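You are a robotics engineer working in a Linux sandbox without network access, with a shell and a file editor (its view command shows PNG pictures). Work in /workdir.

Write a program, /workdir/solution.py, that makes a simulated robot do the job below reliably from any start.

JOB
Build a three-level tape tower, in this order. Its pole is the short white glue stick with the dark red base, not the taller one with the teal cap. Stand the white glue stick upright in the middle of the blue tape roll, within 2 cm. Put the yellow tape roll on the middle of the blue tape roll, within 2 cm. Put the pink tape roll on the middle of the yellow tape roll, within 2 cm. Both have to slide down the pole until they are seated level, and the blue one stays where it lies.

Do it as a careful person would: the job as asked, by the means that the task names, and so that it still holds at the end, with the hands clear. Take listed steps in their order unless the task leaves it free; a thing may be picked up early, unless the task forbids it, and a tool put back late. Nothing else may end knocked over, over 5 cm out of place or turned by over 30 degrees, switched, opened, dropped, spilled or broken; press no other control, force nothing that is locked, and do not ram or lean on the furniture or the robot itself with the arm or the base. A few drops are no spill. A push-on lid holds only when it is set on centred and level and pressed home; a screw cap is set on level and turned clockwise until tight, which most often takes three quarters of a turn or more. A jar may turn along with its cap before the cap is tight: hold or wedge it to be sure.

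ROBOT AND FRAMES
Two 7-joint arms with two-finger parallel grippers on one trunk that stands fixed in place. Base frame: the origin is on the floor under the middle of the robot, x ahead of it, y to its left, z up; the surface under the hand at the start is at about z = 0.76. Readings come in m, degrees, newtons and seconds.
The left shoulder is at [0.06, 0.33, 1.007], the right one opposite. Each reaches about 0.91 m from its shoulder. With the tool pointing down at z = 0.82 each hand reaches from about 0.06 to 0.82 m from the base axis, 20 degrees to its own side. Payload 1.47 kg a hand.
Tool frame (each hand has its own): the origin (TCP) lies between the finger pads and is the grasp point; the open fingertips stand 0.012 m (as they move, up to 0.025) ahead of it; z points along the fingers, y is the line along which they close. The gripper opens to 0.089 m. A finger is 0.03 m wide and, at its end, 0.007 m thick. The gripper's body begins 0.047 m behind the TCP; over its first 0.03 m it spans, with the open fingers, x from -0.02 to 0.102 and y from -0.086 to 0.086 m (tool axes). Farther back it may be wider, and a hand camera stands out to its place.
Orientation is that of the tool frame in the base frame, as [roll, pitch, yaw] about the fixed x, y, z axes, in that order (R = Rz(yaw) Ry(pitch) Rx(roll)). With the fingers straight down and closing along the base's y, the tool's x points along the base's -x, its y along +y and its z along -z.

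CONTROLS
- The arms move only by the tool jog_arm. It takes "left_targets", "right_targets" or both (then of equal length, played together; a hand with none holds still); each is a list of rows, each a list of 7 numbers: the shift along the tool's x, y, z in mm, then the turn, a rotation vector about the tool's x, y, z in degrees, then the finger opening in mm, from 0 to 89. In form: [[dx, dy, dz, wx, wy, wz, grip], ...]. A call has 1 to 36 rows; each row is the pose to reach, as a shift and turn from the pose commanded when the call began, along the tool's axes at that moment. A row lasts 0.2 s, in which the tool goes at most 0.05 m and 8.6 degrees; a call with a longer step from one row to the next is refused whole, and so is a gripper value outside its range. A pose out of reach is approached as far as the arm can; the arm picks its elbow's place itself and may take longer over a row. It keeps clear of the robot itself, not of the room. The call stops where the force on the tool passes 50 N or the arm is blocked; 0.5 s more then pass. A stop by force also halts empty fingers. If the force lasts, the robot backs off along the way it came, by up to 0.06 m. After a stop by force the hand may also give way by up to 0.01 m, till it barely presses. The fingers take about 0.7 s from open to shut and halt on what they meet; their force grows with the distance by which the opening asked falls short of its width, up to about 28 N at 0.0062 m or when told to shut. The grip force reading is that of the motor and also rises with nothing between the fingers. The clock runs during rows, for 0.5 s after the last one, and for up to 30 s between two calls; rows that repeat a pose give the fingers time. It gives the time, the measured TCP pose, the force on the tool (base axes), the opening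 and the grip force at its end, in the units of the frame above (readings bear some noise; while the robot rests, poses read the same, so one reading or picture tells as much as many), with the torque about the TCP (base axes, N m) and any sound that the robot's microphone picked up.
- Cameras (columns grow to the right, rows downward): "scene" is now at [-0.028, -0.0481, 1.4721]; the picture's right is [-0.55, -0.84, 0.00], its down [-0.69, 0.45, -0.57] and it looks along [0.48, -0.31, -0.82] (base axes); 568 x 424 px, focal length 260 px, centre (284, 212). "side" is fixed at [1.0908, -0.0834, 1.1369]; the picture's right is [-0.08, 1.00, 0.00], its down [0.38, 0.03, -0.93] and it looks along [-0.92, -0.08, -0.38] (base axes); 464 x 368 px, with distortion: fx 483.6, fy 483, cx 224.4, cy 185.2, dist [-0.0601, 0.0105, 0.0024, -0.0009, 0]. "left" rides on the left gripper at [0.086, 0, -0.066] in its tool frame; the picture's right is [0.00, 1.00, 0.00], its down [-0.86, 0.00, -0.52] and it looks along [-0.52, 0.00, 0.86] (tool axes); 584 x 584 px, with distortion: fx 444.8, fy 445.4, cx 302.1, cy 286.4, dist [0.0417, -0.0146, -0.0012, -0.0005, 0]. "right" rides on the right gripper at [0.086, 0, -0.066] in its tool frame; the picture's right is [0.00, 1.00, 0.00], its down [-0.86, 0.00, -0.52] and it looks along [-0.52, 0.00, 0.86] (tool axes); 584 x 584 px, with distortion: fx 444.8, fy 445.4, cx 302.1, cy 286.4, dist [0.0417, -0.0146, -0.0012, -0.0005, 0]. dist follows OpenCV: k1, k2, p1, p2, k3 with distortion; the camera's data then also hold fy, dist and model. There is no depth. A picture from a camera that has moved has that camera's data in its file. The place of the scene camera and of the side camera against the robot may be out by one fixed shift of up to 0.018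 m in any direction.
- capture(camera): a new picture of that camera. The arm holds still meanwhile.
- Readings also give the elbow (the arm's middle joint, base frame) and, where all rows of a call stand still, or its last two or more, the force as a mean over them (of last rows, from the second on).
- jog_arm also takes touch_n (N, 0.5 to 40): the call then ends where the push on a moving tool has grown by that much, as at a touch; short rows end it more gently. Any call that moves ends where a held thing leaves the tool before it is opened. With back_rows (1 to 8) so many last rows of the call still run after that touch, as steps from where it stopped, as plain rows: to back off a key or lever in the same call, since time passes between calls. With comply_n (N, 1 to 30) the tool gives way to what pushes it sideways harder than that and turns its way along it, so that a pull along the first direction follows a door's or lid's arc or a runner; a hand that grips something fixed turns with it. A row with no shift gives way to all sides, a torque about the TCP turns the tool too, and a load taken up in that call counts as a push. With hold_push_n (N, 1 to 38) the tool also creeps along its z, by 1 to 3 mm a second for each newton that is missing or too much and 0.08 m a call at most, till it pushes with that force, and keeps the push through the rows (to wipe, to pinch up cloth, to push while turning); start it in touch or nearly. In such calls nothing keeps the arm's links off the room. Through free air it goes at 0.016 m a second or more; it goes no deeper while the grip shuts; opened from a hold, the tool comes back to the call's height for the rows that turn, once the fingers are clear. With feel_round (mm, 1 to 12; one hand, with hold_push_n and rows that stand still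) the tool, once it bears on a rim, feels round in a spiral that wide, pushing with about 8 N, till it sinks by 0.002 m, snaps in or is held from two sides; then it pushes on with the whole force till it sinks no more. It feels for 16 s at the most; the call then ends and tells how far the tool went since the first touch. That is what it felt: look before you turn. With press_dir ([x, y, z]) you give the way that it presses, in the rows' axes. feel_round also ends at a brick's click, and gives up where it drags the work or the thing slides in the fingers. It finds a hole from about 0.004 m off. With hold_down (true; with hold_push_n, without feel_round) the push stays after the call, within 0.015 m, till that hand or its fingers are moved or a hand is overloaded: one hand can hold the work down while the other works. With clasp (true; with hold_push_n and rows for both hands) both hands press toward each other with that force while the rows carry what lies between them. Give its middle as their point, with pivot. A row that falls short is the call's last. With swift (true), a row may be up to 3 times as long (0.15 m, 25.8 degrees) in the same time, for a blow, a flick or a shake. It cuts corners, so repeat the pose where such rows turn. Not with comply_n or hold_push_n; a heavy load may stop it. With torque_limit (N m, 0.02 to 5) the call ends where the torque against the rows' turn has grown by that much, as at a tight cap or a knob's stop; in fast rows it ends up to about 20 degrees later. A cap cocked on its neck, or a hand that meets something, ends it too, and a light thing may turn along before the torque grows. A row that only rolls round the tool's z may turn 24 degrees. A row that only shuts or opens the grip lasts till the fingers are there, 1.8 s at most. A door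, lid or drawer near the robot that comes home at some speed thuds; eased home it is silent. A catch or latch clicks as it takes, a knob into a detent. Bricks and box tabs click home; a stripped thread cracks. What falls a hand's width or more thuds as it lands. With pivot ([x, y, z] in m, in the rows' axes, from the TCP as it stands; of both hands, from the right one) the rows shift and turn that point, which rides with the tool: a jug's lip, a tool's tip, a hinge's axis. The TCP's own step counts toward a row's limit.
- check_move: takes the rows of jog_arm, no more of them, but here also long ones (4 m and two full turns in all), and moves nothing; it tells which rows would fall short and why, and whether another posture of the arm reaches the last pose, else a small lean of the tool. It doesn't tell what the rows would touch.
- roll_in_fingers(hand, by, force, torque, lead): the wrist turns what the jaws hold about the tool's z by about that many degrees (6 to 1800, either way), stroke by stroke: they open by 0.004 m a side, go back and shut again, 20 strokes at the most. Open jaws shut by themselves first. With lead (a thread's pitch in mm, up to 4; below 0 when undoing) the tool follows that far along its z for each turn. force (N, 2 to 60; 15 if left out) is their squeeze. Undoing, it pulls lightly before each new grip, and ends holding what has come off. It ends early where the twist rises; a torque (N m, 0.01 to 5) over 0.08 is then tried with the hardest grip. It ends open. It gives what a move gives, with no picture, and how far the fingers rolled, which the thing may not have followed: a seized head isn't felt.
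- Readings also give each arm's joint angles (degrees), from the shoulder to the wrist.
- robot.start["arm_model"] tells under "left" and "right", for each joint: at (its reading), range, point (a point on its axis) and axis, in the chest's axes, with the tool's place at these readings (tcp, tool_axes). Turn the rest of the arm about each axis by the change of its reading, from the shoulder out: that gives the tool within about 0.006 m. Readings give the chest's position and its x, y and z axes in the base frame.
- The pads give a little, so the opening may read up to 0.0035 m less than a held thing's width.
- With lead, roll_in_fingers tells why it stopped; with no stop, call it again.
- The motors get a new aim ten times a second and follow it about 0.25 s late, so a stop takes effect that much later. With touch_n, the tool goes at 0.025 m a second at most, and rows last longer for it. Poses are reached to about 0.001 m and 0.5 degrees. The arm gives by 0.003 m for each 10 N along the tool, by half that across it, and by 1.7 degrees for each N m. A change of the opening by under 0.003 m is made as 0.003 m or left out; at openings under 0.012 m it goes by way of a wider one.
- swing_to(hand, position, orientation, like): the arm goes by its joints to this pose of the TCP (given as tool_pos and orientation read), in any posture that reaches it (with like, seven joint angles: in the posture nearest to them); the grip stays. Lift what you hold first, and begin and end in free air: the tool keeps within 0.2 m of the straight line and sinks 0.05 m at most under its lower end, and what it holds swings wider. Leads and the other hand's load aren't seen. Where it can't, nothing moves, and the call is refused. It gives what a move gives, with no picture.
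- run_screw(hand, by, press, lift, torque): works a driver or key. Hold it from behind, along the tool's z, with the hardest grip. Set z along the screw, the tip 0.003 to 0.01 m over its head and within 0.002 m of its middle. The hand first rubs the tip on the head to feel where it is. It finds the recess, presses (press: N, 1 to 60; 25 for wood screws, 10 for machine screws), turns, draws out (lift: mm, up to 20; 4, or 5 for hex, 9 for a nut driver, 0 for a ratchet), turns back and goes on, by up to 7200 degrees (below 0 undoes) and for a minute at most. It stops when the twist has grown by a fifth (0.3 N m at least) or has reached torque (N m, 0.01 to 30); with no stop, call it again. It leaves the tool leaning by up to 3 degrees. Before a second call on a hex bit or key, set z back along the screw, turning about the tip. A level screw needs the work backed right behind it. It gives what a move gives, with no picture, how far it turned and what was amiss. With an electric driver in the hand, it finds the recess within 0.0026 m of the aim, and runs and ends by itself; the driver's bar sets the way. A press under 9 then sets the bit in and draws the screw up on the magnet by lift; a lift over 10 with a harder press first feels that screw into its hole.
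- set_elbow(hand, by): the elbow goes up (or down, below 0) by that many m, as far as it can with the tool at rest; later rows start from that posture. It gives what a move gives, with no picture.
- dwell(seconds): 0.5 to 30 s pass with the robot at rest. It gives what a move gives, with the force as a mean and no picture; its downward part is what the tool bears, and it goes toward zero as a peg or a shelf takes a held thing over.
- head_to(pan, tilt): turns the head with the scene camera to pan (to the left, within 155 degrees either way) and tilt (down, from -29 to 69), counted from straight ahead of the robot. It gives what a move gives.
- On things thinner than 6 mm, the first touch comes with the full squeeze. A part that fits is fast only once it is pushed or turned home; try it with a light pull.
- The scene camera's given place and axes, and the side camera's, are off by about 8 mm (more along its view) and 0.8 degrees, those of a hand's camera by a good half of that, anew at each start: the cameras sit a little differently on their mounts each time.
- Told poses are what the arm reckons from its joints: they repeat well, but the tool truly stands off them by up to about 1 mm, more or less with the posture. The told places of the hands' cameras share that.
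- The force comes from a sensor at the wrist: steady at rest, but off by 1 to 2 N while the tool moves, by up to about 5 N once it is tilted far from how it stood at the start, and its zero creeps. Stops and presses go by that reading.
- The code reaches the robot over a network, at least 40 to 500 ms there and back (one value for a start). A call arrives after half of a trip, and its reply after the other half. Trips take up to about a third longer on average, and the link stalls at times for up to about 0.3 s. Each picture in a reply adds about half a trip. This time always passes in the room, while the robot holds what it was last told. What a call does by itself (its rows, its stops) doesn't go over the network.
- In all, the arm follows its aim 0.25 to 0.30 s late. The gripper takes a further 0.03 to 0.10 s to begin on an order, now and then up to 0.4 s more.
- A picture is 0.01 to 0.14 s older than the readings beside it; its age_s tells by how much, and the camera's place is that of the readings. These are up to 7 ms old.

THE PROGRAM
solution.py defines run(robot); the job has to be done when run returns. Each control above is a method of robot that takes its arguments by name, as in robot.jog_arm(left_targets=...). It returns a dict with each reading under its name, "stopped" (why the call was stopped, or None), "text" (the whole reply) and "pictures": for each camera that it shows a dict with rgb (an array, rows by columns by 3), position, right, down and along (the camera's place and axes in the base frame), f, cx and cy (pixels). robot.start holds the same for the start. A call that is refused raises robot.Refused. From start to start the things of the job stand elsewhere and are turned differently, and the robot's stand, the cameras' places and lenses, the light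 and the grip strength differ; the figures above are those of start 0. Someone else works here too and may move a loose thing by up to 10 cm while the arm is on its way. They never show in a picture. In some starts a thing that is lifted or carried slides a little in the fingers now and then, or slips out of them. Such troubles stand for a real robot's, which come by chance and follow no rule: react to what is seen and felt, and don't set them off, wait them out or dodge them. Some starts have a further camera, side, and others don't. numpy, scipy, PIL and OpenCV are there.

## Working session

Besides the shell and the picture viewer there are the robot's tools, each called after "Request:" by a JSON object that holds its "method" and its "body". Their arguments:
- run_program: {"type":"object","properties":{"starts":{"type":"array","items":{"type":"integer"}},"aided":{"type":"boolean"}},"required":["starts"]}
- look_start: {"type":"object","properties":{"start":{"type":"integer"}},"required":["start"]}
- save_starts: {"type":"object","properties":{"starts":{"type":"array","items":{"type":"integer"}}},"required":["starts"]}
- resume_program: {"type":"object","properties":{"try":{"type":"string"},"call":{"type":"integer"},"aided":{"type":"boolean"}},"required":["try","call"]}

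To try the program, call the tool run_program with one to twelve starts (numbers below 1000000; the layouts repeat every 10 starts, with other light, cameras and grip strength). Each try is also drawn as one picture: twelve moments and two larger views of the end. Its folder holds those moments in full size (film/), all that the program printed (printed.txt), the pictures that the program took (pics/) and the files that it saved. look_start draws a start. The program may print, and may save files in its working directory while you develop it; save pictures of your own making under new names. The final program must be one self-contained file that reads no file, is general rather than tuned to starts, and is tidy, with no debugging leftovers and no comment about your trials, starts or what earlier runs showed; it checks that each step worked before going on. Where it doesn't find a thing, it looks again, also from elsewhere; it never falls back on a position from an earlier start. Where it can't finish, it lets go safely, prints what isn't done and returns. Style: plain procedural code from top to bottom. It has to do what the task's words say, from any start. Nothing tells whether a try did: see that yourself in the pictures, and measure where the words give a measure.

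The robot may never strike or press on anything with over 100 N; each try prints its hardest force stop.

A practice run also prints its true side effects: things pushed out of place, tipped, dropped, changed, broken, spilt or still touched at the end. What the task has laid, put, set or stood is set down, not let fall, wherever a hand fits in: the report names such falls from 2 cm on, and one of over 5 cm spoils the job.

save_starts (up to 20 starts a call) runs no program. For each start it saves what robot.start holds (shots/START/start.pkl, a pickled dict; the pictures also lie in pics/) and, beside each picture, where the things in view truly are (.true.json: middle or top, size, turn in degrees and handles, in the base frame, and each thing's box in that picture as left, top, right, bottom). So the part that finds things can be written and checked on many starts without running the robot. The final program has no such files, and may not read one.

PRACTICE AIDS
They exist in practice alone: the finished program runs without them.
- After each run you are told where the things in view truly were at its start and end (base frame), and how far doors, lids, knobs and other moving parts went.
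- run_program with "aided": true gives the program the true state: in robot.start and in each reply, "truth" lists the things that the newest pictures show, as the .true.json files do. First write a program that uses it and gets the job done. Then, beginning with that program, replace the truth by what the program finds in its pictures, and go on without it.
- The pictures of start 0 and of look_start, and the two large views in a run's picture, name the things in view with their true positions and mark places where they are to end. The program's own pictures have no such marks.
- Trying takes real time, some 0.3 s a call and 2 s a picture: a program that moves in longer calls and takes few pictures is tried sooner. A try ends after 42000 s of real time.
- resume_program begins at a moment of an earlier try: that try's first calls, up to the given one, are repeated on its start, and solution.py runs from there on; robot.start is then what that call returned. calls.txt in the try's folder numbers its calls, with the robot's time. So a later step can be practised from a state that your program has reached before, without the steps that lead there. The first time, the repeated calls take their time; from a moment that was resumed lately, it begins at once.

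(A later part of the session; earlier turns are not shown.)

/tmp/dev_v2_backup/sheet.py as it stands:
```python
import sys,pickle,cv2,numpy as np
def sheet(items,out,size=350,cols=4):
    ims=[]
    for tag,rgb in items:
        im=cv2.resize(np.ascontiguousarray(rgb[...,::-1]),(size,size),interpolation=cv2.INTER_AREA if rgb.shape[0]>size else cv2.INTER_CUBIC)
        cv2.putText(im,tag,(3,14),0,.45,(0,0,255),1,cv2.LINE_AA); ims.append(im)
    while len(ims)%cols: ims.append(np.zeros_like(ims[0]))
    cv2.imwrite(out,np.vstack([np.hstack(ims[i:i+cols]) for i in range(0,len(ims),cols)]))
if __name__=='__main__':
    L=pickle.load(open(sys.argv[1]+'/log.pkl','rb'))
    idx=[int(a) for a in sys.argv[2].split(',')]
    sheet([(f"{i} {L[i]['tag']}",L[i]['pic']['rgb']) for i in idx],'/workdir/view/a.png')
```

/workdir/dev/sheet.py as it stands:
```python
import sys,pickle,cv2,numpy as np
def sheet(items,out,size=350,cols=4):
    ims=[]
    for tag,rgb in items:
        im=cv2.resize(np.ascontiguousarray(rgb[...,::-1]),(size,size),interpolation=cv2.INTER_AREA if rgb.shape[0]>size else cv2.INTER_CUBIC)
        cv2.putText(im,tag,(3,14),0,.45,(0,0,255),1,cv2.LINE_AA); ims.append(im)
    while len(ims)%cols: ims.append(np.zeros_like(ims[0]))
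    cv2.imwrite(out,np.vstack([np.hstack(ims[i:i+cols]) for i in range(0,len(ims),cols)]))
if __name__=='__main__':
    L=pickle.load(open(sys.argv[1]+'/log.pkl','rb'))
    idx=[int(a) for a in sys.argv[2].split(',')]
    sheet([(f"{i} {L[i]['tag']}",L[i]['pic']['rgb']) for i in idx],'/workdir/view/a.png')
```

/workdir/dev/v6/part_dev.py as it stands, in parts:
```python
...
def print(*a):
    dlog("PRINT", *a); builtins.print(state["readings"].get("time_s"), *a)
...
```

```bash
cd /workdir && md5sum solution.py runs/026_start3676/solution.py dev/v6/final.py && python3 - <<'E'
import sys,cv2,glob,os
sys.path.insert(0,'dev')
from sheet import sheet
fs=[f for f in sorted(glob.glob('runs/026_start3676/pics/*.png')) if int(os.path.basename(f)[:3])>33]
pick=fs[:11]+fs[-1:]
sheet([(os.path.basename(f),cv2.imread(f)[...,::-1]) for f in pick],'view/s3676.png',size=300,cols=4)
E
```

```text
ec88d106e311d1d280e51a2b37e0e136  solution.py
ec88d106e311d1d280e51a2b37e0e136  runs/026_start3676/solution.py
ec88d106e311d1d280e51a2b37e0e136  dev/v6/final.py
```

View /workdir/view/s3676.png

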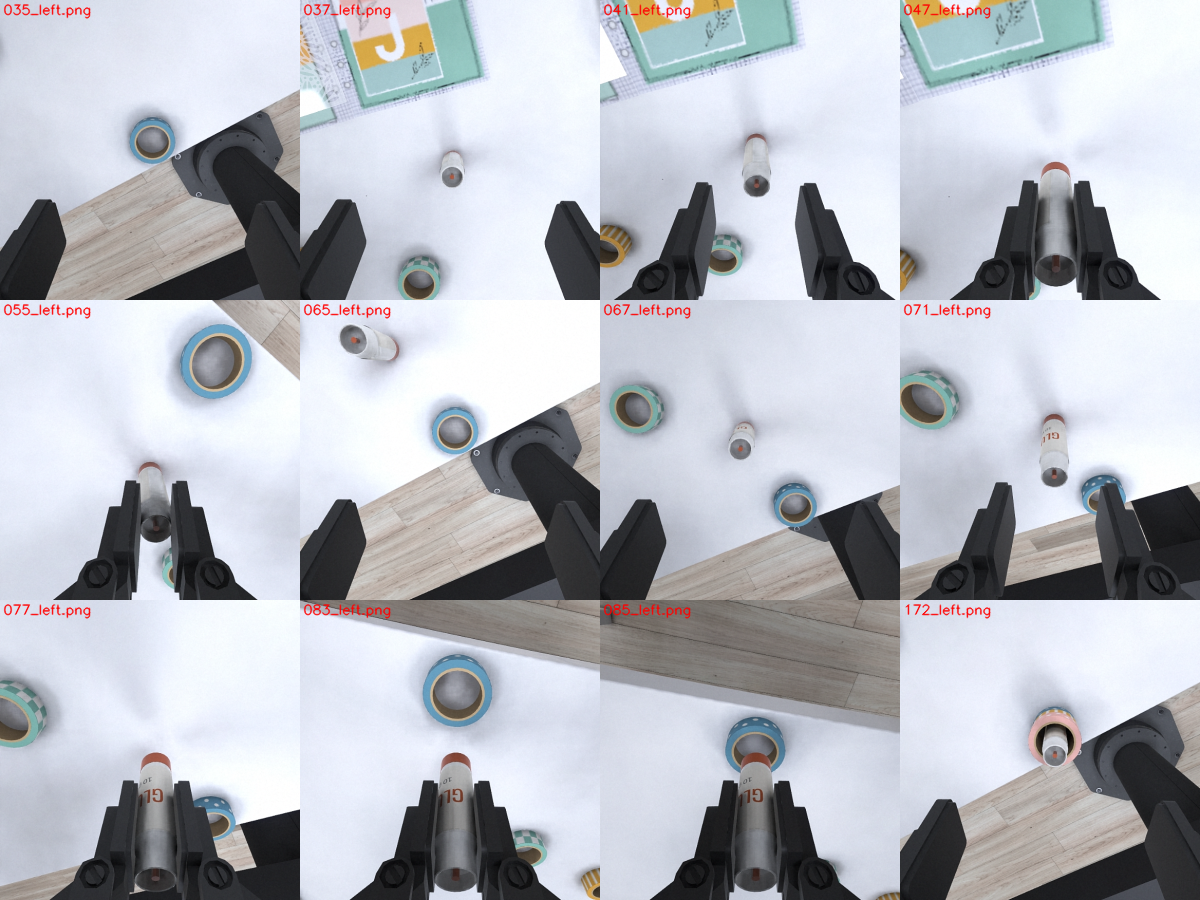

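```bash
cd /workdir && md5sum solution.py && wc -l solution.py && python3 -c "import ast;ast.parse(open('solution.py').read());print('parses')" && (grep -nE "open\(|pickle|truth|imwrite|np\.load|np\.save|json" solution.py || echo "no file access or truth use")
```

```text
ec88d106e311d1d280e51a2b37e0e136  solution.py
1118 solution.py
parses
no file access or truth use
```

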